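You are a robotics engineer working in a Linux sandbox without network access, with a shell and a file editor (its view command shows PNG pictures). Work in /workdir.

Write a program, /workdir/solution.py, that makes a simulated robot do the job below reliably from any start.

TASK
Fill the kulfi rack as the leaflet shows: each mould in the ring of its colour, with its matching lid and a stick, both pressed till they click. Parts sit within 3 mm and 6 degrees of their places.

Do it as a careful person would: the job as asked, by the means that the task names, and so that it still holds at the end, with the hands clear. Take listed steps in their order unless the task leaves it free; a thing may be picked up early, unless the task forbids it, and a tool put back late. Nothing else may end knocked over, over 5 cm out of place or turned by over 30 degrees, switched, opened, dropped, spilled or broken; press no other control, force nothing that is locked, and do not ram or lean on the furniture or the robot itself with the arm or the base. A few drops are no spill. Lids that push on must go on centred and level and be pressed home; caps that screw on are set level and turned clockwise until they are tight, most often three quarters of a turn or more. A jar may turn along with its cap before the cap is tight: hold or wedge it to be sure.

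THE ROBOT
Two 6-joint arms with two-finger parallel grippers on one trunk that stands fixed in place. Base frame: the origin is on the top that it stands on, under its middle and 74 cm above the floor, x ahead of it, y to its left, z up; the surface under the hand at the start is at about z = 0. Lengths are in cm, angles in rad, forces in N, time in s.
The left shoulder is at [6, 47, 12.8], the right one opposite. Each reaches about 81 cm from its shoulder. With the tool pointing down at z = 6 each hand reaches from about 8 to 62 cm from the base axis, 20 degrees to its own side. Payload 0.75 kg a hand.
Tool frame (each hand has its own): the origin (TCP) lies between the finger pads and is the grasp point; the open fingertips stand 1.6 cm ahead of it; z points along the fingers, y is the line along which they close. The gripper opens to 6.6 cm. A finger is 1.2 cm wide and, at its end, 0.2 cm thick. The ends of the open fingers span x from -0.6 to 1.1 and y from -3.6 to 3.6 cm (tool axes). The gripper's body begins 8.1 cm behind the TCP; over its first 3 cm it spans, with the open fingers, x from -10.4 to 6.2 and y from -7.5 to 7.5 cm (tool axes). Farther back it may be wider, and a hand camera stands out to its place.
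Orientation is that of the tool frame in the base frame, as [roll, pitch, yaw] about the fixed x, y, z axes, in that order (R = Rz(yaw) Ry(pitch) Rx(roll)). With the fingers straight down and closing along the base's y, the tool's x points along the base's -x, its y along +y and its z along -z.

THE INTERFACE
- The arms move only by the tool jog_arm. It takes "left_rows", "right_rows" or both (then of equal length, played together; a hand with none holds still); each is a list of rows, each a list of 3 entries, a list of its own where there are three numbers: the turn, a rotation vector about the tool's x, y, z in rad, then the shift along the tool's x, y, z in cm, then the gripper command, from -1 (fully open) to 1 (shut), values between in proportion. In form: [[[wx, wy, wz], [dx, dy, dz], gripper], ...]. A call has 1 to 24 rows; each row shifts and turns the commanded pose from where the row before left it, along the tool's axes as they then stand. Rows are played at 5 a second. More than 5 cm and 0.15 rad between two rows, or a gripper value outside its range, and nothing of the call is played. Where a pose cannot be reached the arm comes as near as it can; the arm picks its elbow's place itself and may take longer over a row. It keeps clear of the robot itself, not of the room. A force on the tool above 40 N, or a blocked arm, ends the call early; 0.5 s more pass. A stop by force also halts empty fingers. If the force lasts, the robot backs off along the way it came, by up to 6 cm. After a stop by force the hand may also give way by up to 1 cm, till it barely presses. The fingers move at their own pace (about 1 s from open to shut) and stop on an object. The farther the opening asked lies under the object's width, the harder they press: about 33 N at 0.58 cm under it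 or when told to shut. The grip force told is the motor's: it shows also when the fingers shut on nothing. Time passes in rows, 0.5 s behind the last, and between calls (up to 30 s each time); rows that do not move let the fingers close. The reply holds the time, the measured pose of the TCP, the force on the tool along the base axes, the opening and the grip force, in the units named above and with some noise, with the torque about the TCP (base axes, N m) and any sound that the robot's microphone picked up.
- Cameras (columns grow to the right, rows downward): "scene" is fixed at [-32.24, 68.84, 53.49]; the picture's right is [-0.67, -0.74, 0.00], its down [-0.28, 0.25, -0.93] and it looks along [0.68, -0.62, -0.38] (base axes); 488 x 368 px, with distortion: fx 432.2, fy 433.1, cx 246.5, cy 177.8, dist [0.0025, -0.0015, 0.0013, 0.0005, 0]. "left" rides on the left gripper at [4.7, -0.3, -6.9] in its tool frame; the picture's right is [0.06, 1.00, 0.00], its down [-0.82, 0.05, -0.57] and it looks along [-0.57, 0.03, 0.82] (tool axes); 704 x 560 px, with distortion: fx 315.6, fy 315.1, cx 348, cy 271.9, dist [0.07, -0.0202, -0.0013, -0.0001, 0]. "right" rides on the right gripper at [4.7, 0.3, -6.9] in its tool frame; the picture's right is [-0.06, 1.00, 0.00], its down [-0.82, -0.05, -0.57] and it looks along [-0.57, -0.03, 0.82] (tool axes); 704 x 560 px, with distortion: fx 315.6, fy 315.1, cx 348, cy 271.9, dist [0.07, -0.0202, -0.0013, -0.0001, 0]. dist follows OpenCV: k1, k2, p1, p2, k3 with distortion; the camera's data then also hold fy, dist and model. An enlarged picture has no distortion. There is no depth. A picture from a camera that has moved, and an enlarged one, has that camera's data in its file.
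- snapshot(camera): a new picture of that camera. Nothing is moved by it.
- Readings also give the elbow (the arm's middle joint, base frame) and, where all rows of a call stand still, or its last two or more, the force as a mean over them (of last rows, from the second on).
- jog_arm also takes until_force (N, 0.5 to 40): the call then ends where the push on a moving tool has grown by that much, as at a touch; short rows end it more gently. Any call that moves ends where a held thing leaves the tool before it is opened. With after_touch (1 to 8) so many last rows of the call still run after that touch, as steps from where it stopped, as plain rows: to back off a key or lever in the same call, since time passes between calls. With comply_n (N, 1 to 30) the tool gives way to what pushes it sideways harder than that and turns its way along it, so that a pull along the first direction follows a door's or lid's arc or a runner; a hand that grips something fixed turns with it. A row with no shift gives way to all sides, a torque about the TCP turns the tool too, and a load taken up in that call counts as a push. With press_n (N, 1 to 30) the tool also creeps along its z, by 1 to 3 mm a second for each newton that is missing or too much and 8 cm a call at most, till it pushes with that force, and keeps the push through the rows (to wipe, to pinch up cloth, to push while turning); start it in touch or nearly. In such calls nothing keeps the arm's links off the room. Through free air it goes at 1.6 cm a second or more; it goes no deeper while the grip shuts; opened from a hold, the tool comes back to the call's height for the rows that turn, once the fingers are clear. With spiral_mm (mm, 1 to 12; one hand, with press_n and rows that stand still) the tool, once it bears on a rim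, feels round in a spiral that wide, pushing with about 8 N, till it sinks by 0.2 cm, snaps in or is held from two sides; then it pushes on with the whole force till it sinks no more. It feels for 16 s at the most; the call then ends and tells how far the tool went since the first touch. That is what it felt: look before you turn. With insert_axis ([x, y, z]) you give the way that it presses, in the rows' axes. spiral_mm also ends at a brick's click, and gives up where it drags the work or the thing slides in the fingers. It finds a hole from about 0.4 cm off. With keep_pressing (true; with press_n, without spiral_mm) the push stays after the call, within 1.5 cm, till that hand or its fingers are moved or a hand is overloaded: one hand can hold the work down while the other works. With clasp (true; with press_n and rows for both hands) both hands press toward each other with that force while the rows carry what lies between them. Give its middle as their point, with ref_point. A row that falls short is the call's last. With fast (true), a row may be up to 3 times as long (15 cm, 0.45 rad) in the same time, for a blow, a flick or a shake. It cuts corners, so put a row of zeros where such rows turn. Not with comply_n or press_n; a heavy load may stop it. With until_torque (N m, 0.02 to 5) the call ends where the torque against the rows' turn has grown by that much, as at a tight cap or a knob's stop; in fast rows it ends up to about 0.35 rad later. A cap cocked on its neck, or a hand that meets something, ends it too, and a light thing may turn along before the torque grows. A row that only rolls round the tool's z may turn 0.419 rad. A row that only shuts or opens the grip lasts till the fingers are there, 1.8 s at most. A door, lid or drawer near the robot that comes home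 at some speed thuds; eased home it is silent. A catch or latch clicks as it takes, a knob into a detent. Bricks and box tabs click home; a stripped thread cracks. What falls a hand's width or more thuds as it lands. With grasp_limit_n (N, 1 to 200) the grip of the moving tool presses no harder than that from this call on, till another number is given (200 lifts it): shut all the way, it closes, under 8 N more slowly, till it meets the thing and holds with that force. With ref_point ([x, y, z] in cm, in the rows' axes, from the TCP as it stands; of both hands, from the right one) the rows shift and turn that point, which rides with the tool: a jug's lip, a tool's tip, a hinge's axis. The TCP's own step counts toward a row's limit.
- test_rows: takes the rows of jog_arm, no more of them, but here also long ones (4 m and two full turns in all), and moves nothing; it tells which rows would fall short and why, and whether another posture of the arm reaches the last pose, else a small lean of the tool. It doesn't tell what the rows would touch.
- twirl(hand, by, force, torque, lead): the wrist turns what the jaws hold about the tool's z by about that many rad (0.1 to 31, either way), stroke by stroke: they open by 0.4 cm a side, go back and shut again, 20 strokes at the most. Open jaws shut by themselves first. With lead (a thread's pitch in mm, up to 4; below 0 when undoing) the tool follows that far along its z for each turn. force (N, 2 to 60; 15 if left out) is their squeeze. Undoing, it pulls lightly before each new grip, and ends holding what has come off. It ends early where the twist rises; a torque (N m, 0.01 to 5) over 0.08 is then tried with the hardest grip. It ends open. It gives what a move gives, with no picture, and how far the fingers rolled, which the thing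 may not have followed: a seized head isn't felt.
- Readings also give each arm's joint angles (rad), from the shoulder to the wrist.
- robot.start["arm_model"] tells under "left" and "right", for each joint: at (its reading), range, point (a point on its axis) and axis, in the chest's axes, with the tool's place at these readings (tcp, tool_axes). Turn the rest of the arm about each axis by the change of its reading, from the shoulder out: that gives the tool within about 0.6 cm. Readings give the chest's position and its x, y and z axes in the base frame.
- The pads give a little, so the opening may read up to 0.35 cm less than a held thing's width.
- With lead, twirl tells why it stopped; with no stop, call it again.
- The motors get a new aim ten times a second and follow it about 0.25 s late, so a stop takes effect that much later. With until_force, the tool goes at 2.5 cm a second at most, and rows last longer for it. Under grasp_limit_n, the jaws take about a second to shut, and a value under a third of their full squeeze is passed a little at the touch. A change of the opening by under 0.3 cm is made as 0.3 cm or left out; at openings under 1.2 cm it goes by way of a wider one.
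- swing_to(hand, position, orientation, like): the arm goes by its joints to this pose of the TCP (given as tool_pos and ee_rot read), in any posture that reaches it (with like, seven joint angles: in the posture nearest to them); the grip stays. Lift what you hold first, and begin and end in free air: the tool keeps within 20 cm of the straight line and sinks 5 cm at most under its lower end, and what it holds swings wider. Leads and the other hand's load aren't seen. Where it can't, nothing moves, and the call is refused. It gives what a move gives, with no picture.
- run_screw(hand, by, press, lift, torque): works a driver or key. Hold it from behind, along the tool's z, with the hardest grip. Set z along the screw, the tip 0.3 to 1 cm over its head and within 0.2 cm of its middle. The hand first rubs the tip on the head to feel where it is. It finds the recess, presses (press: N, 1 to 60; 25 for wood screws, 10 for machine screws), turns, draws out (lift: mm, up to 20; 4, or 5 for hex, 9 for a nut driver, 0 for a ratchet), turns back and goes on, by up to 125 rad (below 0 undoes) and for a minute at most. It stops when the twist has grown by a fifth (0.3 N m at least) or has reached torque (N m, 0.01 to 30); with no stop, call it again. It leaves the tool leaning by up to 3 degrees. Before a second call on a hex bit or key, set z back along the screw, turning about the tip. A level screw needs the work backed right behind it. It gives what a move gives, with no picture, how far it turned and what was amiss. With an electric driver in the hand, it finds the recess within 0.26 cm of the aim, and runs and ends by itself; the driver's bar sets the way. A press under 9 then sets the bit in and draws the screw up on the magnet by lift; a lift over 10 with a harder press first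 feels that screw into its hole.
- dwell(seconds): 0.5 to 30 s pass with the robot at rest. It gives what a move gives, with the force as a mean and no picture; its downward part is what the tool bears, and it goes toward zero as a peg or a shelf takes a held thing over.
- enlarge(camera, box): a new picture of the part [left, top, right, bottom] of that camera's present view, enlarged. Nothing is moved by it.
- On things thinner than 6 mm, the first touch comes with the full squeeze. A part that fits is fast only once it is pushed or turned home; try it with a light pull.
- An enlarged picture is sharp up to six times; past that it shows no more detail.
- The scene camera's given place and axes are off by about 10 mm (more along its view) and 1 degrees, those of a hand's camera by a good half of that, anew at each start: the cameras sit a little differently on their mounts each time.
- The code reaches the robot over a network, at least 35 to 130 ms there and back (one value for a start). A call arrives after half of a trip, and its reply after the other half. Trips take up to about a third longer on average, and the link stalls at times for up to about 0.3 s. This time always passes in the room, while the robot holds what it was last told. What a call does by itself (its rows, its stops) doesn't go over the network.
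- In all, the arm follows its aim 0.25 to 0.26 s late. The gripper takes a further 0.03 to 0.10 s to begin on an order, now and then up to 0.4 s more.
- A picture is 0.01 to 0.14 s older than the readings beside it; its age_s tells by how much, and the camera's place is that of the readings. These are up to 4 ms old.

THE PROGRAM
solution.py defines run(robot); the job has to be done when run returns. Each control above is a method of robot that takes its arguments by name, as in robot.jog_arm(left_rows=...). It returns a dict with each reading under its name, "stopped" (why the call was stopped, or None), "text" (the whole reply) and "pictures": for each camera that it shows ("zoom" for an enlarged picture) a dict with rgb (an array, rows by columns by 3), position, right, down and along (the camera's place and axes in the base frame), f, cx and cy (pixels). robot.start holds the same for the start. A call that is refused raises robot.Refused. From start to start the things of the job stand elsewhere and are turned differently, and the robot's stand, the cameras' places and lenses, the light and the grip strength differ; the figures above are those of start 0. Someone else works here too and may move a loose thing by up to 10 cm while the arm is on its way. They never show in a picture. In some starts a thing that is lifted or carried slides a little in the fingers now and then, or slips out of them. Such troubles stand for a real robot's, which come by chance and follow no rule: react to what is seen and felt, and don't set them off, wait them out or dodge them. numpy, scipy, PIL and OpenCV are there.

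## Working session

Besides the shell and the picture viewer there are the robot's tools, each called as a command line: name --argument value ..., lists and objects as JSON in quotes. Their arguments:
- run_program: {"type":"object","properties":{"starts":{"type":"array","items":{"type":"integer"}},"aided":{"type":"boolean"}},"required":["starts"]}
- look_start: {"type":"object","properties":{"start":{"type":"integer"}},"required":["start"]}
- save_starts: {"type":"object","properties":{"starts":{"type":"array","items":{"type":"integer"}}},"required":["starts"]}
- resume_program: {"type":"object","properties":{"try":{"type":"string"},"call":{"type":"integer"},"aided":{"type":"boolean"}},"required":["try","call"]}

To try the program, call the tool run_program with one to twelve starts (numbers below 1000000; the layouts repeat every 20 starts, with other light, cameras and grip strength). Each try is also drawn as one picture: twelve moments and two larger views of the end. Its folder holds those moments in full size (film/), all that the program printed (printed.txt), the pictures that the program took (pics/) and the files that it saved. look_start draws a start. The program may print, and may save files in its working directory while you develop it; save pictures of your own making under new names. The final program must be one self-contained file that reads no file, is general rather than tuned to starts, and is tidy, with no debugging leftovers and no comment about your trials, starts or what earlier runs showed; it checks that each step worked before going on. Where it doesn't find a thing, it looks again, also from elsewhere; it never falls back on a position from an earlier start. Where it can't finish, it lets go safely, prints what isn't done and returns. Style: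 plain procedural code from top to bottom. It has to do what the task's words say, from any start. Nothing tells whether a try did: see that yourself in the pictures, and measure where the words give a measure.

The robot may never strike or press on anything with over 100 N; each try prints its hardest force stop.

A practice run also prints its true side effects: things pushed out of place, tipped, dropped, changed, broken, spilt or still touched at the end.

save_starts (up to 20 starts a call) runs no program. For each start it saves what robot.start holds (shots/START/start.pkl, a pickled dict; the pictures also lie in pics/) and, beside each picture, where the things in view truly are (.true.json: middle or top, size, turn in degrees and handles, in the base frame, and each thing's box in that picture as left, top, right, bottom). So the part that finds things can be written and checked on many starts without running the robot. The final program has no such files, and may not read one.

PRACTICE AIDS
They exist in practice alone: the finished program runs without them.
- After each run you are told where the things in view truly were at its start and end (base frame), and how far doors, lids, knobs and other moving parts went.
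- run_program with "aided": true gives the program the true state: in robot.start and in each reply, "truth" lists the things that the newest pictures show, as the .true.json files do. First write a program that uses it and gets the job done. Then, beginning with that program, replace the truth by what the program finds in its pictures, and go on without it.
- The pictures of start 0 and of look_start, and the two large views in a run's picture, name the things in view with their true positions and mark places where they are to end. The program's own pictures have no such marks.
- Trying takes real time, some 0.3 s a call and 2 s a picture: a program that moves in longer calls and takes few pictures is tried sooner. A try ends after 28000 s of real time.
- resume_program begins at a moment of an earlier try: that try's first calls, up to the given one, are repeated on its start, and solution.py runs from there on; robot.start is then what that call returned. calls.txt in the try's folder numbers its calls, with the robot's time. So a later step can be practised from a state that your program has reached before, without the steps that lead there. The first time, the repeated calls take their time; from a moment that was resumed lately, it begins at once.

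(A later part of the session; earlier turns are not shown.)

```bash
cd /workdir && ls -la . src tmp runs && wc -l src/*.py && cat src/a_head.py src/b_arm.py
```

```text
.:
total 84
drwxr-xr-x  8 agent agent  4096 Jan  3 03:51 .
drwxr-xr-x 22 root  root   4096 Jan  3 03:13 ..
drwxr-xr-x  2 agent agent  4096 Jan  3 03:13 pics
drwxr-xr-x 13 agent agent  4096 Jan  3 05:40 runs
drwxr-xr-x 22 agent agent  4096 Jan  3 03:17 shots
-rw-r--r--  1 agent agent 50860 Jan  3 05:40 solution.py
drwxr-xr-x  2 agent agent  4096 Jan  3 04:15 src
drwxr-xr-x  3 agent agent  4096 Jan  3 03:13 start0
drwxr-xr-x  2 agent agent  4096 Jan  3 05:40 tmp

runs:
total 52
drwxr-xr-x 13 agent agent 4096 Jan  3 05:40 .
drwxr-xr-x  8 agent agent 4096 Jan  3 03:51 ..
drwxr-xr-x  4 agent agent 4096 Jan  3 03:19 003_start1
drwxr-xr-x  4 agent agent 4096 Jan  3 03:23 004_start1
drwxr-xr-x  4 agent agent 4096 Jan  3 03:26 005_start1
drwxr-xr-x  4 agent agent 4096 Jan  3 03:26 005_start12
drwxr-xr-x  4 agent agent 4096 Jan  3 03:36 006_start1
drwxr-xr-x  4 agent agent 4096 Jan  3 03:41 007_start8
drwxr-xr-x  4 agent agent 4096 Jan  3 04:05 008_start1
drwxr-xr-x  4 agent agent 4096 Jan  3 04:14 009_start1
drwxr-xr-x  4 agent agent 4096 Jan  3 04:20 010_start1
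drwxr-xr-x  4 agent agent 4096 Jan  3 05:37 011_start1
drwxr-xr-x  4 agent agent 4096 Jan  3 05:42 012_start1

src:
total 64
drwxr-xr-x 2 agent agent  4096 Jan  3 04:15 .
drwxr-xr-x 8 agent agent  4096 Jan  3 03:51 ..
-rw-r--r-- 1 agent agent  2982 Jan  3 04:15 a_head.py
-rw-r--r-- 1 agent agent  5058 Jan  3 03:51 b_arm.py
-rw-r--r-- 1 agent agent 15620 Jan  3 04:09 c_see.py
-rw-r--r-- 1 agent agent  5579 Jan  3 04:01 d_plan.py
-rw-r--r-- 1 agent agent  4943 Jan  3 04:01 e_survey.py
-rw-r--r-- 1 agent agent  5480 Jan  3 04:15 f_steps.py
-rw-r--r-- 1 agent agent  3223 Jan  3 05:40 z_dev.py

tmp:
total 11804
drwxr-xr-x 2 agent agent    4096 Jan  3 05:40 .
drwxr-xr-x 8 agent agent    4096 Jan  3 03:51 ..
-rw-r--r-- 1 agent agent 1789195 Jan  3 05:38 a.png
-rw-r--r-- 1 agent agent  552931 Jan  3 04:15 b.png
-rw-r--r-- 1 agent agent     648 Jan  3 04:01 build.py
-rw-r--r-- 1 agent agent 1323508 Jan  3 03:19 c.png
-rw-r--r-- 1 agent agent     655 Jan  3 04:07 c.py
-rw-r--r-- 1 agent agent    2248 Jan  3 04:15 dbg.py
-rw-r--r-- 1 agent agent    3101 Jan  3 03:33 fing.py
-rw-r--r-- 1 agent agent    1119 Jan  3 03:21 geo.py
-rw-r--r-- 1 agent agent 3175421 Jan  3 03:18 hands.png
-rw-r--r-- 1 agent agent    1889 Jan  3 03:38 kin.py
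-rw-r--r-- 1 agent agent    2850 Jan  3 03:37 prof.py
-rw-r--r-- 1 agent agent     768 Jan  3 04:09 r1.py
-rw-r--r-- 1 agent agent    1158 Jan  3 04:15 r2.py
-rw-r--r-- 1 agent agent    1849 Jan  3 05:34 r3.py
-rw-r--r-- 1 agent agent    1218 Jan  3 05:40 r4.py
-rw-r--r-- 1 agent agent    2817 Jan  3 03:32 rack.py
-rw-r--r-- 1 agent agent     304 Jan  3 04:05 s.py
-rw-r--r-- 1 agent agent 2597324 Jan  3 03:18 scenes0.png
-rw-r--r-- 1 agent agent 2531593 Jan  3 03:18 scenes1.png
-rw-r--r-- 1 agent agent    2780 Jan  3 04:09 shape.py
-rw-r--r-- 1 agent agent     754 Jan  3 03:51 t1.py
-rw-r--r-- 1 agent agent    1456 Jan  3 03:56 t2.py
-rw-r--r-- 1 agent agent    2465 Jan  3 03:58 t3.py
-rw-r--r-- 1 agent agent     810 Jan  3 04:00 t4.py
-rw-r--r-- 1 agent agent     601 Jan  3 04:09 t5.py
-rw-r--r-- 1 agent agent     640 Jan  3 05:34 t6.py
-rw-r--r-- 1 agent agent     870 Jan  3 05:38 t7.py
-rw-r--r-- 1 agent agent     501 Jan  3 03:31 v.py
-rw-r--r-- 1 agent agent    2122 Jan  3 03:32 vis.py
   74 src/a_head.py
  109 src/b_arm.py
  301 src/c_see.py
  109 src/d_plan.py
   99 src/e_survey.py
  133 src/f_steps.py
   52 src/z_dev.py
  877 total
"""Fill the kulfi rack: moulds into their rings, then lids, then sticks.

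Lengths are in cm and angles in rad. A pose is a pair (position, rotation matrix) in the base frame.
"""
import cv2
import numpy as np
from scipy.spatial.transform import Rotation

UP = np.array([0.0, 0.0, 1.0])
EYE = np.eye(3)

# Hue and its tolerance, in degrees.
HUES = {"pink": (335, 22), "yellow": (46, 10), "green": (120, 35), "orange": (20, 10), "blue": (215, 16)}

# The rack: ring centres on its top plate, and the leaflet's two groups of moulds.
RINGS = {"pink": (-7.6, 3.3), "yellow": (0.0, 3.3), "green": (7.6, 3.3), "orange": (-3.8, -3.3), "blue": (3.8, -3.3)}
MOULD_STEPS = (("green", "yellow", "pink"), ("blue", "orange"))
RACK_TOP, RING_OUTER, RING_INNER = 5.6, 2.89, 2.09
SEAT, BLOCK_TOP, SAFE_HEIGHT = 10.55, 5.0, 20.0

# Convex sections of the parts as (height, radius), from a mould's rim, a lid's lower edge, a stick's flange.
MOULD = ((-9.7, 1.35), (-1.25, 2.25), (-0.1, 2.25), (0.0, 2.165))
BORE, FILLING = 2.047, -0.59
LID = ((0.0, 2.595), (1.25, 2.595), (1.35, 2.5))
FLANGE = ((0.0, 0.85), (0.3, 0.85), (0.5, 0.6))
HANDLE = ((0.5, 0.6), (3.9, 0.6), (4.3, 0.42))
SHAFT = ((-4.5, 0.15), (-4.1, 0.3), (0.0, 0.3))

# For each kind of part: its height where it waits and its radius and top from there; where it is gripped,
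# along the fingers and up the part; its width there; how far the fingers open for it; its height when carried.
PARTS = {
    "mould": {"rest": 10.1, "radius": 2.25, "top": 0.0, "pad": 0.6, "grip": -0.6, "width": 4.5, "open": 6.6, "carry": 23.3},
    "lid": {"rest": 0.4, "radius": 2.6, "top": 1.9, "pad": 1.2, "grip": 0.85, "width": 5.2, "open": 6.6, "carry": 14.0},
    "stick": {"rest": 4.8, "radius": 0.85, "top": 4.5, "pad": 0.9, "grip": 1.8, "width": 1.2, "open": 3.6, "carry": 18.6},
}

# The middle of the fingertips in the tool's axes, and half the dead band that friction leaves each joint.
FINGERTIP = np.array([0.37, 0.0, 1.63])
DEAD_BAND = np.array([3.5, 10.0, 8.0, 4.0, 5.0, 4.0]) * 1e-3
JOINTS = [0, 1, 3, 4, 5, 6]
HAND_LENGTH, WRIST_REACH = 20.0, 58.5


def turn(vector):
    return Rotation.from_rotvec(vector).as_matrix()


def turn_vector(rot):
    return Rotation.from_matrix(rot).as_rotvec()


def unit(vector):
    return vector / np.linalg.norm(vector, axis=-1, keepdims=True)


def levelling(axis):
    """The least rotation that brings an axis upright."""
    cross = np.cross(axis, UP)
    return turn(cross / max(np.linalg.norm(cross), 1e-9) * np.arctan2(np.linalg.norm(cross), axis[2]))


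def lean_of(rot):
    return np.arccos(np.clip(rot[2, 2], -1, 1))


def attitude(heading, lean):
    """The tool pointing down, leaning forward along a heading, its closing line level."""
    return turn(UP * heading) @ turn([0, -lean, 0]) @ np.diag([-1.0, 1.0, -1.0])


def circle(height, radius, count=48):
    angle = np.arange(count) * 2 * np.pi / count
    return np.c_[radius * np.cos(angle), radius * np.sin(angle), np.full(count, height)]


# ---------------------------------------------------------------- arms

def make_arm(robot, side):
    """All that is known of one arm: its chain, its last aim and the corrections found by looking."""
    start = robot.start
    model, chest = start["arm_model"][side], np.array(start["chest position"])
    arm = {"robot": robot, "side": side, "zero": np.array(model["at"])[JOINTS],
           "points": np.array(model["point"])[JOINTS] + chest, "axes": unit(np.array(model["axis"])[JOINTS]),
           "range": np.array(model["range"])[JOINTS],
           "home": (np.array(model["tcp"]) + chest, turn(turn_vector(np.array(model["tool_axes"]).T))),
           "skew": EYE, "offset": np.zeros(3), "play": np.zeros(6), "opening": 6.6}
    take_readings(arm, start)
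    arm["aim"] = arm["read"]
    pos, rot = arm["read"]
    lens_pos, lens_rot = camera_pose(start["pictures"][side])
    arm["mount_given"] = arm["mount"] = (rot.T @ (lens_pos - pos), rot.T @ lens_rot)
    return arm


def take_readings(arm, reply):
    side = arm["side"]
    arm["read"] = (np.array(reply[side + "_tool_pos"]), Rotation.from_euler("xyz", reply[side + "_ee_rot"]).as_matrix())
    arm["joints"] = inverse(arm, *arm["read"], np.array(reply[side + "_joint angles"])[JOINTS])
    arm["width"] = reply[side + "_gripper_width"]
    arm["force"] = np.array(reply[side + "_force"])


def forward(arm, joints):
    """The tool's pose and the Jacobian at these joint angles."""
    rot, shift, axes, points = EYE, np.zeros(3), [], []
    for axis, point, step in zip(arm["axes"], arm["points"], turn(arm["axes"] * (joints - arm["zero"])[:, None])):
        axes.append(rot @ axis)
        points.append(rot @ point + shift)
        shift, rot = shift + rot @ (point - step @ point), rot @ step
    pos = rot @ arm["home"][0] + shift
    return pos, rot @ arm["home"][1], np.vstack([np.cross(axes, pos - np.array(points)).T, np.transpose(axes)])


def inverse(arm, pos, rot, joints):
    """The joint angles for a pose, found from nearby ones."""
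    weight = np.array([1, 1, 1, 20, 20, 20.0])
    for _ in range(25):
        at, facing, jacobian = forward(arm, joints)
        error = np.r_[pos - at, turn_vector(rot @ facing.T)] * weight
        if np.abs(error).max() < 0.002:
            break
        jacobian = jacobian * weight[:, None]
        step = np.linalg.solve(jacobian.T @ jacobian + 0.2 * np.eye(6), jacobian.T @ error)
        joints = joints + step / max(1.0, np.abs(step).max() / 0.4)
    return joints


def tool_pose(arm):
    """Where the tool truly is, as far as the pictures have shown."""
    return arm["read"][0] + arm["offset"], arm["skew"] @ arm["read"][1]


def play_rows(arm, aims, pace=3.0, **options):
    """Lead the commanded pose in straight lines through the given poses."""
    side, rows, (pos, rot) = arm["side"], [], arm["aim"]
    command = float(np.clip(1 - arm["opening"] / 3.3, -1, 1))
    for next_pos, next_rot in aims:
        spin, shift = turn_vector(rot.T @ next_rot), next_pos - pos
        count = int(max(1, np.ceil(np.linalg.norm(shift) / pace), np.ceil(np.linalg.norm(spin) / 0.12)))
        for _ in range(count):
            rows.append([(spin / count).tolist(), (rot.T @ shift / count).tolist(), command])
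            rot = rot @ turn(spin / count)
        pos = next_pos
    lag = inverse(arm, *arm["aim"], arm["joints"]) - arm["joints"]
    for first in range(0, len(rows), 24):
        reply = arm["robot"].jog_arm(**{side + "_rows": rows[first:first + 24]}, **options)
        if reply["stopped"]:
            break
    take_readings(arm, reply)
    arm["aim"] = arm["read"] if reply["stopped"] else (pos, rot)
    lag = inverse(arm, *arm["aim"], arm["joints"]) - arm["joints"] - lag
    arm["play"] = np.clip(arm["play"] + lag, -DEAD_BAND, DEAD_BAND)
    return reply


def travel(arm, *poses, pace=3.0, **options):
    """Go through true poses in free air, without care for the last millimetres."""
    return play_rows(arm, [(pos - arm["offset"], arm["skew"].T @ rot) for pos, rot in poses], pace, **options)


def step_to(arm, pos, rot, pace=1.0, **options):
    """A short move to a true pose, with each joint led across its dead band."""
    change = inverse(arm, pos - arm["offset"], arm["skew"].T @ rot, arm["joints"]) - arm["joints"]
    lead = (DEAD_BAND * np.sign(change) - arm["play"]) * np.clip(np.abs(change) / 0.002 - 0.3, 0, 1)
    aim = inverse(arm, *arm["aim"], arm["joints"]) + change + lead
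    return play_rows(arm, [forward(arm, aim)[:2]], pace, **options)


def settle(arm, pos, rot, within=0.08, tries=5):
    """Step to a true pose till the readings agree with it."""
    for _ in range(tries):
        reply = step_to(arm, pos, rot)
        at, facing = tool_pose(arm)
        miss = (at - pos) * [1, 1, 0.5]
        if reply["stopped"] or (np.linalg.norm(miss) < within and np.linalg.norm(turn_vector(facing.T @ rot)) < 0.015):
            break
    return reply


def set_fingers(arm, opening, **options):
    arm["opening"] = opening
    return play_rows(arm, [arm["aim"]] * 2, **options)
```

```bash
cd /workdir && cat src/c_see.py
```

```text
# ---------------------------------------------------------------- pictures

def camera_pose(picture):
    axes = np.array([picture["right"], picture["down"], picture["along"]], float).T
    return np.array(picture["position"], float), turn(turn_vector(axes))


def make_view(arm, picture):
    """A hand camera's picture without distortion, with the pose that was read for it."""
    lens = np.array([[picture["f"], 0, picture["cx"]], [0, picture.get("fy", picture["f"]), picture["cy"]], [0, 0, 1]])
    rgb = picture["rgb"].astype(np.float32) / 255
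    if picture.get("dist") is not None:
        maps = cv2.initUndistortRectifyMap(lens, np.array(picture["dist"], float), None, lens, rgb.shape[1::-1], cv2.CV_32FC1)
        rgb = np.clip(cv2.remap(rgb, *maps, cv2.INTER_CUBIC), 0, 1)
    pos, rot = camera_pose(picture)
    rot = rot @ arm["mount_given"][1].T
    view = {"lens": lens, "light": rgb ** 2.2, "hsv": cv2.cvtColor(cv2.GaussianBlur(rgb, (0, 0), 0.8), cv2.COLOR_RGB2HSV),
            "read": (pos - rot @ arm["mount_given"][0], rot), "width": arm["width"], "maps": {}}
    return locate_view(arm, view)


def locate_view(arm, view):
    """Give a view the true poses of tool and camera, by the arm's present corrections."""
    pos, rot = view["read"][0] + arm["offset"], arm["skew"] @ view["read"][1]
    view["tool"], view["camera"] = (pos, rot), (pos + rot @ arm["mount"][0], rot @ arm["mount"][1])
    view["hidden"] = np.zeros(view["hsv"].shape[:2], np.uint8)
    return view


def look(arm):
    return without_fingers(make_view(arm, arm["robot"].snapshot(camera=arm["side"])["pictures"][arm["side"]]))


def likeness(view, colour):
    """How much each pixel looks like a colour, a white stick or a dark finger."""
    if colour not in view["maps"]:
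        hue, saturation, value = view["hsv"].transpose(2, 0, 1)
        if colour == "dark":
            like = np.clip(1.2 - 1.6 * value, 0, 1)
        elif colour == "white":
            like = np.clip(1 - 1.6 * saturation, 0, 1) * np.clip(value / 0.3 - 0.5, 0, 1)
        else:
            middle, tolerance = HUES[colour]
            off = np.abs((hue - middle + 180) % 360 - 180)
            like = np.clip((tolerance - off) / 8 + 0.5, 0, 1) * saturation * np.clip(value / 0.12 - 0.5, 0, 1)
        view["maps"][colour] = like.astype(np.float32)
    return view["maps"][colour]


def project(view, points):
    local = (points - view["camera"][0]) @ view["camera"][1]
    return local[..., :2] / np.maximum(local[..., 2:], 0.5) * view["lens"].diagonal()[:2] + view["lens"][:2, 2]


def sample(image, pixels):
    return cv2.remap(image, pixels.astype(np.float32), None, cv2.INTER_LINEAR)


def in_picture(view, pixels, margin=6):
    return ((pixels > margin) & (pixels < np.array(view["hsv"].shape[1::-1]) - margin)).all(-1)


def without(view, *bodies):
    """A copy of a view in which all that lies behind these convex bodies, each given by points, is disregarded."""
    hidden = view["hidden"].copy()
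    for points in bodies:
        corners = cv2.convexHull(np.clip(project(view, points), -4000, 4000).round().astype(np.int32))
        cv2.fillConvexPoly(hidden, corners, 1)
        cv2.polylines(hidden, [corners], True, 1, 9)
    return {**view, "hidden": hidden}


def finger_points(opening, side):
    """Points on the edges of one finger, in the tool's axes."""
    return np.array([(x + slope * back, side * (opening / 2 + depth * (0.2 + 0.457 * back)), FINGERTIP[2] - back)
                     for x, slope in ((0.874, 0.194), (-0.13, -0.338)) for depth in (0, 1) for back in np.arange(0, 8.5)])


def without_fingers(view):
    pos, rot = view["tool"]
    return without(view, *[finger_points(view["width"], side) @ rot.T + pos for side in (-1, 1)])


def visible(view, pixels):
    return in_picture(view, pixels) & (sample(view["hidden"], pixels[None])[0] == 0)


def body_points(pose, section, count=64):
    return np.vstack([circle(*level, count) for level in section]) @ pose[1].T + pose[0]


def rim_contour(view, points, colour, outward=1):
    """A closed curve as (points, normals in the picture, colour); the normals lead out of the colour."""
    pixels = project(view, points)
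    along = np.roll(pixels, -1, 0) - np.roll(pixels, 1, 0)
    normals = unit(along[:, ::-1] * [1, -1] + 1e-9)
    return points, normals * outward * np.sign(((pixels - pixels.mean(0)) * normals).sum()), colour


def hull_contour(view, pose, section, colour, count=96):
    """The outline of a convex turned body."""
    points = body_points(pose, section)
    pixels = project(view, points)
    order = cv2.convexHull(pixels.astype(np.float32), returnPoints=False)[:, 0]
    order = np.r_[order, order[0]]
    length = np.r_[0, np.cumsum(np.linalg.norm(np.diff(pixels[order], axis=0), axis=1))]
    spots = np.linspace(0, length[-1], count, endpoint=False)
    return rim_contour(view, np.transpose([np.interp(spots, length, column) for column in points[order].T]), colour)


def trimmed(view, contour, other, inside):
    """The part of a contour that the picture shows inside, or outside, another one."""
    polygon = project(view, other[0]).astype(np.float32)
    depth = np.array([cv2.pointPolygonTest(polygon, (float(u), float(v)), True) for u, v in project(view, contour[0])])
    keep = depth > 0 if inside else depth < -2
    return contour[0][keep], contour[1][keep], contour[2]


def finger_contours(view, pose, colour):
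    contours = []
    for side in (-1, 1):
        mirror = np.array([1, side, 1])
        front, back = (np.array([x, view["width"] / 2, FINGERTIP[2]]) for x in (0.874, -0.13))
        for start, way, first, last, outward in ((front, back - front, 0.2, 0.8, 1), (back, [-0.338, 0.088, -1], 0.2, 2.5, 1),
                                                 (front + [0, 0.18, 0], [0.194, 0.457, -1], 0.15, 1.5, -1)):
            points = (start + np.linspace(first, last, 12)[:, None] * way) * mirror @ pose[1].T + pose[0]
            along = np.gradient(project(view, points), axis=0)
            contours.append((points, unit(along[:, ::-1] * [-1, 1]) * outward * side, colour))
    return contours


def rack_contours(view, pose, colour=None):
    return [rim_contour(view, (circle(0, radius) + [*spot, 0]) @ pose[1].T + pose[0], name, outward)
            for name, spot in RINGS.items() for radius, outward in ((RING_OUTER, 1), (RING_INNER, -1))]


def mould_contours(view, pose, colour):
    lip, filling = (rim_contour(view, circle(height, BORE) @ pose[1].T + pose[0], colour, -1) for height in (0, FILLING))
    return [hull_contour(view, pose, MOULD, colour), trimmed(view, lip, filling, True), trimmed(view, filling, lip, True)]


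def seated_contours(view, pose, colour):
    """A mould's contours as far as it stands out of the rack."""
    (points, normals, _), *inner = mould_contours(view, pose, colour)
    above = (points - pose[0]) @ pose[1][:, 2] > RACK_TOP - SEAT + 0.3
    return [(points[above], normals[above], colour), *inner]


def lid_contours(view, pose, colour):
    return [hull_contour(view, pose, LID, colour)]


def stick_contours(view, pose, colour):
    flange, handle = hull_contour(view, pose, FLANGE, colour, 40), hull_contour(view, pose, HANDLE, colour, 64)
    return [trimmed(view, flange, handle, False), trimmed(view, handle, flange, False)]


def find_edges(view, colour, pixels, normals, reach, contrast_weight):
    """How far along each normal the colour ends, to a fraction of a pixel, and where such an edge was found.

    With a contrast weight, a mere change of shade on the colour counts as an edge too.
    """
    offsets = np.arange(-reach - 5, reach + 5.1, 0.5)
    lines = pixels[:, None] + offsets[None, :, None] * normals[:, None]
    like, light = sample(likeness(view, colour), lines), sample(view["light"], lines)
    kernel = np.array([[1, 1, 1, 1, 0.5, 0, -0.5, -1, -1, -1, -1]]) / 4.5
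    shading = np.linalg.norm(cv2.filter2D(light ** 0.45, -1, kernel), axis=2)
    on_colour = np.clip(cv2.filter2D(like, -1, np.maximum(kernel, 0)) / 0.15 - 1, 0, 1)
    drop = np.maximum(cv2.filter2D(like, -1, kernel), 0) + contrast_weight * on_colour * np.maximum(shading - 0.02, 0)
    index = (drop * (np.abs(offsets) <= reach) * (1 - 0.3 * np.abs(offsets) / reach)).argmax(1)
    rows = np.arange(len(pixels))
    found = (drop[rows, index] > 0.13) & (np.abs(offsets[index]) < reach) & in_picture(view, lines[rows, index])
    shift = np.zeros(len(pixels))
    for _ in range(2):
        index = np.clip(index + np.round(2 * shift).astype(int), 7, len(offsets) - 8)
        strip = light[rows[:, None], index[:, None] + np.arange(-7, 8)]
        beyond = strip[:, -3:].mean(1, keepdims=True)
        contrast = strip[:, :3].mean(1, keepdims=True) - beyond
        share = ((strip[:, 2:-2] - beyond) * contrast).sum(2) / ((contrast ** 2).sum(2) + 1e-9)
        shift = (np.clip(share, -0.1, 1.1).sum(1) - 5.5) / 2
    return offsets[index] + shift, found


def fit(view, contours_of, pose, colour, spread, reaches=(12, 6, 3, 2.5), contrast_weight=2.0):
    """Move a pose till its contours lie on the picture's edges.

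    spread tells how far the pose may be off, in x, y, z and about them. Returns the pose and the
    share of the contour points that lie on an edge; points out of sight count little.
    """
    state, prior = np.zeros(6), np.diag(1 / np.square(spread))
    pos, rot = pose
    for reach in reaches:
        points, normals, edges, total = [np.zeros((0, 3))], [np.zeros((0, 2))], [np.zeros((0, 2))], 0
        for curve, across, name in contours_of(view, (pos, rot), colour):
            if len(curve):
                pixels = project(view, curve)
                distance, found = find_edges(view, name, pixels, across, reach, contrast_weight * min(1, 4 / reach))
                shown = visible(view, pixels)
                total += np.count_nonzero(shown) + 0.2 * np.count_nonzero(~shown)
                found &= shown
                points.append(curve[found])
                normals.append(across[found])
                edges.append((pixels + distance[:, None] * across)[found])
        points, normals, edges = (np.vstack(points) - pos) @ rot, np.vstack(normals), np.vstack(edges)
        for scale in np.geomspace(reach / 2, max(0.4, reach / 8), 5):
            levers = points @ rot.T
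            miss = ((edges - project(view, pos + levers)) * normals).sum(1)
            slope = np.stack([((project(view, pos + levers + 0.01 * axis) - project(view, pos + levers)) * normals).sum(1)
                              for axis in EYE], 1) * 100
            slope = np.hstack([slope, np.cross(levers, slope)])
            weighted = slope.T / (1 + (miss / scale) ** 2) ** 2
            state += np.linalg.solve(weighted @ slope + prior, weighted @ miss - prior @ state)
            pos, rot = pose[0] + state[:3], turn(state[3:]) @ pose[1]
    return (pos, rot), np.count_nonzero(np.abs(miss) < 1.0) / max(total, 1)


def ring_scores(view, colour, centres, coloured, plain):
    """For each centre, how much more colour lies at the coloured radii round it than at the plain ones."""
    like = cv2.GaussianBlur(likeness(view, colour), (0, 0), 0.7)
    pixels = {radius: project(view, centres[:, None] + circle(0, radius, 16)) for radius in coloured + plain}
    band = np.max([sample(like, pixels[radius]) for radius in coloured], 0)
    steps = [((band - sample(like, pixels[radius])) * in_picture(view, pixels[radius], 1)).mean(1) for radius in plain]
    return np.min(steps, 0)


def grid_round(centre, span, step):
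    offsets = np.arange(-span, span + step / 2, step)
    x, y = np.meshgrid(offsets, offsets, indexing="ij")
    return centre + np.c_[x.ravel(), y.ravel(), np.zeros(x.size)]


def best_spots(scores, centres, count, apart):
    spots, scores = [], scores.copy()
    while len(spots) < count and scores.max() > 0.06:
        spots.append(centres[scores.argmax()])
        scores[np.linalg.norm(centres - spots[-1], axis=1) < apart] = 0
    return spots


def search_rack(view, near, span):
    """The rack's pose from its coloured rings, or None."""
    step, reach = 0.4, span + 9
    centres = grid_round(np.array([near[0], near[1], RACK_TOP]), reach, step)
    size = int(np.sqrt(len(centres)))
    maps = {name: ring_scores(view, name, centres, (2.5,), (3.4,)).reshape(size, size).astype(np.float32) for name in RINGS}
    maps = {name: cv2.dilate(scores, np.ones((3, 3))) + scores for name, scores in maps.items()}
    best = (0, None)
    for heading in np.radians(np.arange(0, 360, 3)):
        rot = turn(UP * heading)
        total = sum(np.roll(maps[name], -np.round((rot @ [*spot, 0])[:2] / step).astype(int), (0, 1)) for name, spot in RINGS.items())
        if total.max() > best[0]:
            best = (total.max(), (centres[total.argmax()], rot))
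    if best[1] is None:
        return None
    pose, support = fit(view, rack_contours, best[1], None, [2, 2, 1.5, 0.1, 0.1, 0.1], (12, 10, 6, 3, 2.5), 0.0)
    return pose if support > 0.3 and lean_of(pose[1]) < 0.2 and abs(pose[0][2] - RACK_TOP) < 3.5 else None


OUTLINES = {"mould": mould_contours, "seated": seated_contours, "lid": lid_contours, "stick": stick_contours}


def search_parts(view, kind, colour, near, span, count=3):
    """Upright parts of one kind and colour round a place and at its height, as (pose, support), the best first."""
    like = cv2.GaussianBlur(likeness(view, colour), (0, 0), 1.0)
    inner, outer = cv2.dilate(like, np.ones((3, 3))), like
    centres, scores = [near[None]], [np.zeros(1)]
    for middle in grid_round(near, 3 * np.ceil(span / 3 - 0.5), 3.0):
        if in_picture(view, project(view, middle), -40):
            points, normals = (np.vstack(column)[::2] for column in list(zip(*OUTLINES[kind](view, (middle, EYE), colour)))[:2])
            centres.append(grid_round(middle, 1.375, 0.25))
            pixels = project(view, points + (centres[-1] - middle)[:, None])
            step = sample(inner, pixels - 2.5 * normals) - sample(outer, pixels + 3.5 * normals)
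            scores.append((step * in_picture(view, pixels)).mean(1))
    found = []
    for spot in best_spots(np.concatenate(scores), np.vstack(centres), count, 2.0):
        pose, support = fit(view, OUTLINES[kind], (spot, EYE), colour, [1, 1, 0.5, 0.01, 0.01, 1e-4],
                            contrast_weight=0.0 if kind == "stick" else 2.0)
        if support > 0.4 and abs(pose[0][2] - near[2]) < 1.5:
            found.append((pose, support))
    return sorted(found, key=lambda item: -item[1])


def calibrate_mount(arm, views):
    """Find the camera's true place on the hand from the fingertips that it sees."""
    shifts = np.stack(np.meshgrid(*[np.arange(-1.6, 1.61, 0.16)] * 3), -1).reshape(-1, 1, 3)
    mounts = []
    for view in views:
        pos, rot = locate_view(arm, view)["tool"]
        contours = finger_contours(view, (pos, rot), "dark")
        points, normals = (np.vstack([contour[part] for contour in contours]) for part in (0, 1))
        pixels, dark = project(view, points + shifts), cv2.GaussianBlur(likeness(view, "dark"), (0, 0), 2)
        shift = shifts[(sample(dark, pixels - 4 * normals) - sample(dark, pixels + 4 * normals)).mean(1).argmax(), 0]
        (pos, rot), support = fit(view, finger_contours, (pos + shift, rot), "dark", [1, 1, 1, 0.01, 0.01, 0.01], (8, 4, 2.5), 0.0)
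        if support > 0.6:
            mounts.append(np.r_[rot.T @ (view["camera"][0] - pos), turn_vector(rot.T @ view["camera"][1] @ arm["mount"][1].T)])
    if mounts:
        middle = np.median(mounts, 0)
        arm["mount"] = (middle[:3], turn(middle[3:]) @ arm["mount"][1])
    return bool(mounts)
```

```bash
cd /workdir && cat src/d_plan.py src/e_survey.py
```

```text
# ---------------------------------------------------------------- planning

def ring_place(scene, colour, height=RACK_TOP):
    pos, rot = scene["rack"]
    return pos + rot @ [*RINGS[colour], height - RACK_TOP]


def bearing(arm, place):
    """The heading and the level distance from an arm's shoulder to a place."""
    way = place[:2] - arm["points"][1][:2]
    return np.arctan2(way[1], way[0]), np.linalg.norm(way)


def along(heading):
    return np.array([np.cos(heading), np.sin(heading), 0.0])


def grasp_pose(kind, place, rot):
    """The tool's pose that has an upright part at this place between the pads."""
    return place + UP * PARTS[kind]["grip"] - rot @ [FINGERTIP[0], 0, PARTS[kind]["pad"]], rot


def least_lean(arm, place):
    """How far the tool must lean away from the shoulder to bring its TCP to a place."""
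    distance, height = bearing(arm, place)[1], place[2] - arm["points"][1][2]
    for lean in np.radians(np.arange(0, 62, 2)):
        if np.hypot(distance - HAND_LENGTH * np.sin(lean), height + HAND_LENGTH * np.cos(lean)) < WRIST_REACH + 1.2 * lean:
            break
    return lean


def obstacles(scene, spared):
    """Upright cylinders (x, y, radius, top) round all that stands on the table, but for the part at one place."""
    pos, rot = scene["rack"]
    rows = [(*(pos + rot @ [x, y, 0])[:2], 4.6, RACK_TOP) for x in (-7.6, -2.5, 2.5, 7.6) for y in (-3.3, 3.3)]
    rows += [(*place[:2], 3.0, BLOCK_TOP) for place in scene["block"]]
    for kind in PARTS:
        rows += [(*place[:2], PARTS[kind]["radius"], place[2] + PARTS[kind]["top"])
                 for place in scene[kind].values() if np.linalg.norm(place[:2] - spared[:2]) > 1.5]
    # The robot's post, and whatever lies beyond the parts: the leaflet ahead, other things to the right.
    far, right = max(x + radius for x, _, radius, _ in rows), min(y - radius for _, y, radius, _ in rows)
    return np.array(rows + [(0, 0, 5, 40), (30, right - 204, 200, 8)] + [(far + 199 + top / 2, 0, 200, top) for top in (5, 10, 15, 20, 27)])


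def hand_points(opening):
    """Points on the gripper's body, its camera and its fingers, in the tool's axes."""
    body = [(x, y, z) for x in np.linspace(-10.4, 6.2, 8) for y in np.linspace(-7.5, 7.5, 7) for z in (-8.1, -11.1, -14)
            if x > -4 or abs(y) < 3]
    return np.vstack([body, finger_points(opening, -1), finger_points(opening, 1), [(5.5, y, -6.5) for y in (-1.5, 0, 1.5)]])


def clearance(pose, opening, cylinders):
    points = (hand_points(opening) @ pose[1].T + pose[0])[:, None]
    aside = np.linalg.norm(points[..., :2] - cylinders[:, :2], axis=2) - cylinders[:, 2]
    return np.maximum(aside, points[..., 2] - cylinders[:, 3]).min()


def follow(arm, joints, poses):
    """Lead the joints along straight lines through poses; returns them and their least margin to limits and a straight wrist."""
    margin = np.inf
    for pos, rot in poses:
        start, facing, _ = forward(arm, joints)
        spin = turn_vector(rot @ facing.T)
        count = int(2 + np.linalg.norm(pos - start) / 6 + np.linalg.norm(spin) / 0.3)
        for share in np.arange(1, count + 1) / count:
            aim = start + share * (pos - start)
            joints = inverse(arm, aim, turn(share * spin) @ facing, joints)
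            margin = min(margin, (joints - arm["range"][:, 0]).min(), (arm["range"][:, 1] - joints).min(), joints[4] - 0.15)
            if margin < 0 or np.linalg.norm(forward(arm, joints)[0] - aim) > 0.1:
                return joints, -1.0
    return joints, margin


def route_to(arm, pose):
    """Poses that lead the empty hand to a pose: straight, or with the tool upright on the way."""
    if follow(arm, arm["joints"], [pose])[1] > 0.05:
        return [pose]
    route = []
    for pos, _ in (tool_pose(arm), pose):
        heading, distance = bearing(arm, pos)
        route.append((pos - along(heading) * max(0, distance - 42), attitude(heading, 0)))
    return route + [pose]


def carry_route(arm, kind, target, lean):
    """Poses that bring a part over its target, the last stretch straight away from the shoulder."""
    heading, over = bearing(arm, target)[0], np.array([*target[:2], PARTS[kind]["carry"]])
    return [grasp_pose(kind, over - back * along(heading), attitude(heading, lean)) for back in (8, 0)]


def plan_grasp(arm, scene, kind, place, target):
    """The tool's attitude for taking a part so that it can be set down upright at the target, or None."""
    lean = max(least_lean(arm, grasp_pose(kind, np.array([*spot[:2], PARTS[kind]["carry"]]), attitude(bearing(arm, spot)[0], 0.5))[0])
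               for spot in (place, target))
    radial, cylinders = bearing(arm, place)[0], obstacles(scene, place)
    options = []
    for more in (0.0, 0.12, 0.24):
        for swing in np.radians(np.arange(-140, 141, 10)):
            rot = attitude(radial + swing, lean + more)
            room = clearance(grasp_pose(kind, place, rot), PARTS[kind]["open"], cylinders)
            options.append((min(room, 2.0) - 0.3 * abs(swing) - 4 * more, room, swing, lean + more))
    for _, room, swing, lean in sorted(options, reverse=True):
        rot = attitude(radial + swing, lean)
        low, high = grasp_pose(kind, place, rot), grasp_pose(kind, np.array([*place[:2], PARTS[kind]["carry"]]), rot)
        upright = inverse(arm, high[0], attitude(radial, 0), arm["zero"] + [radial - arm["zero"][0], 0, 0, 0, 0, 0])
        if room > 0.2 and follow(arm, upright, [high, low, high] + carry_route(arm, kind, target, lean))[1] > 0.12:
            return rot, lean
    return None

# ---------------------------------------------------------------- finding things

def rise(arm, height):
    """Lift the TCP to a height, drawing it toward the shoulder as far as the reach asks."""
    pos, rot = tool_pose(arm)
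    if pos[2] < height - 1:
        top = np.array([*pos[:2], height])
        wrist = top - HAND_LENGTH * rot[:, 2]
        heading, distance = bearing(arm, wrist)
        excess = distance - np.sqrt(WRIST_REACH ** 2 - (wrist[2] - arm["points"][1][2]) ** 2)
        travel(arm, (top - along(heading) * max(0, excess), rot))


def go_to(arm, pose):
    """Bring the empty hand to a pose, over the tops of all things."""
    rise(arm, SAFE_HEIGHT)
    travel(arm, *route_to(arm, pose), pace=4.0)


def park(arm):
    go_to(arm, (np.array([24.0, np.sign(arm["points"][1][1]) * 42, 25.0]), attitude(0, 0)))


def look_from(arm, x, y, height, heading):
    """A picture with the tool upright, from this place or from as near to it as the arm reaches."""
    pos = np.array([x, y, height], float)
    way, distance = bearing(arm, pos)
    reach = np.sqrt(WRIST_REACH ** 2 - (height + HAND_LENGTH - arm["points"][1][2]) ** 2)
    go_to(arm, (pos - along(way) * max(0, distance - reach), attitude(heading, 0)))
    arm["robot"].dwell(seconds=0.5)
    return look(arm)


def find_rack(arm):
    """Look over the middle of the table, from several places if need be; returns the rack's pose."""
    for x, y in ((32, 6), (20, 4), (44, 6), (32, -8), (32, 20)):
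        heading = bearing(arm, np.array([x, y]))[0]
        view = look_from(arm, *([x, y] - 11 * along(heading)[:2]), 25, heading)
        if arm["mount"] is arm["mount_given"]:
            calibrate_mount(arm, [view])
        rack = search_rack(without_fingers(locate_view(arm, view)), (x, y), 16)
        if rack is not None:
            return rack
    raise RuntimeError("the rack was not found")


def calibrate(arm):
    """Find how the tool truly stands against its readings, from three pictures of the empty rack; returns the rack's pose."""
    for _ in range(3):
        centre = find_rack(arm)[0]
        heading, distance = bearing(arm, centre)
        views = []
        for back, aside in ((0, -8), (0, 8), (9, 0)):
            spot = centre - along(heading) * (max(7, distance - 50) + back) + along(heading + np.pi / 2) * aside
            views.append(look_from(arm, *spot[:2], 21, heading - aside / 30))
        calibrate_mount(arm, views)
        racks = [search_rack(without_fingers(locate_view(arm, view)), centre, 3) for view in views]
        if any(rack is None for rack in racks):
            continue
        seen = np.array([(view["tool"][0] - pos) @ rot for view, (pos, rot) in zip(views, racks)])
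        read = np.array([view["read"][0] for view in views])
        moments = (seen - seen.mean(0)).T @ (read - read.mean(0))
        facing = turn(UP * np.arctan2(moments[0, 1] - moments[1, 0], moments[0, 0] + moments[1, 1]))
        centres = read - seen @ facing.T
        if np.abs(centres - centres.mean(0)).max() < 0.6:
            skews = [facing @ rot.T @ view["tool"][1] @ view["read"][1].T for view, (_, rot) in zip(views, racks)]
            arm["skew"] = Rotation.from_matrix(skews).mean().as_matrix()
            arm["offset"] = UP * (RACK_TOP - centres[:, 2].mean())
            return centres.mean(0) + arm["offset"], facing
    raise RuntimeError("the rack was not seen well enough")


def in_rack(scene, place):
    local = (place - scene["rack"][0]) @ scene["rack"][1]
    return abs(local[0]) < 12 and abs(local[1]) < 7.5


def survey(arm, scene, kind, wanted):
    """Find the waiting parts of one kind: moulds and lids of the wanted colours, or the wanted number of sticks."""
    sign = np.sign(arm["points"][1][1])
    middle, height = (34, 27) if kind == "mould" else (-18, 22)
    found = {}
    for x, y in [(x, y) for y in (middle, middle - 14 * sign, middle + 14 * sign) for x in (21, 34, 45)]:
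        view, near = look_from(arm, x, y, height, 0), np.array([x + 5, y, PARTS[kind]["rest"]])
        for colour, count in [("white", 8)] if kind == "stick" else [(colour, 3) for colour in wanted]:
            for (place, _), support in search_parts(view, kind, colour, near, 18, count):
                key = colour
                if kind == "stick":
                    key = next((key for key in found if np.linalg.norm(found[key][1] - place) < 2.2), len(found))
                if support > found.get(key, [0.5])[0] and not in_rack(scene, place):
                    found[key] = (support, np.array([*place[:2], PARTS[kind]["rest"]]))
        if sum(support > 0.6 for support, _ in found.values()) >= len(wanted):
            break
    if kind == "stick":
        found = dict(zip(wanted, sorted(found.values(), key=lambda item: -item[0])))
    scene[kind].update({key: place for key, (_, place) in found.items()})
    if len(found) < len(wanted):
        raise RuntimeError(f"not every {kind} was found")
```

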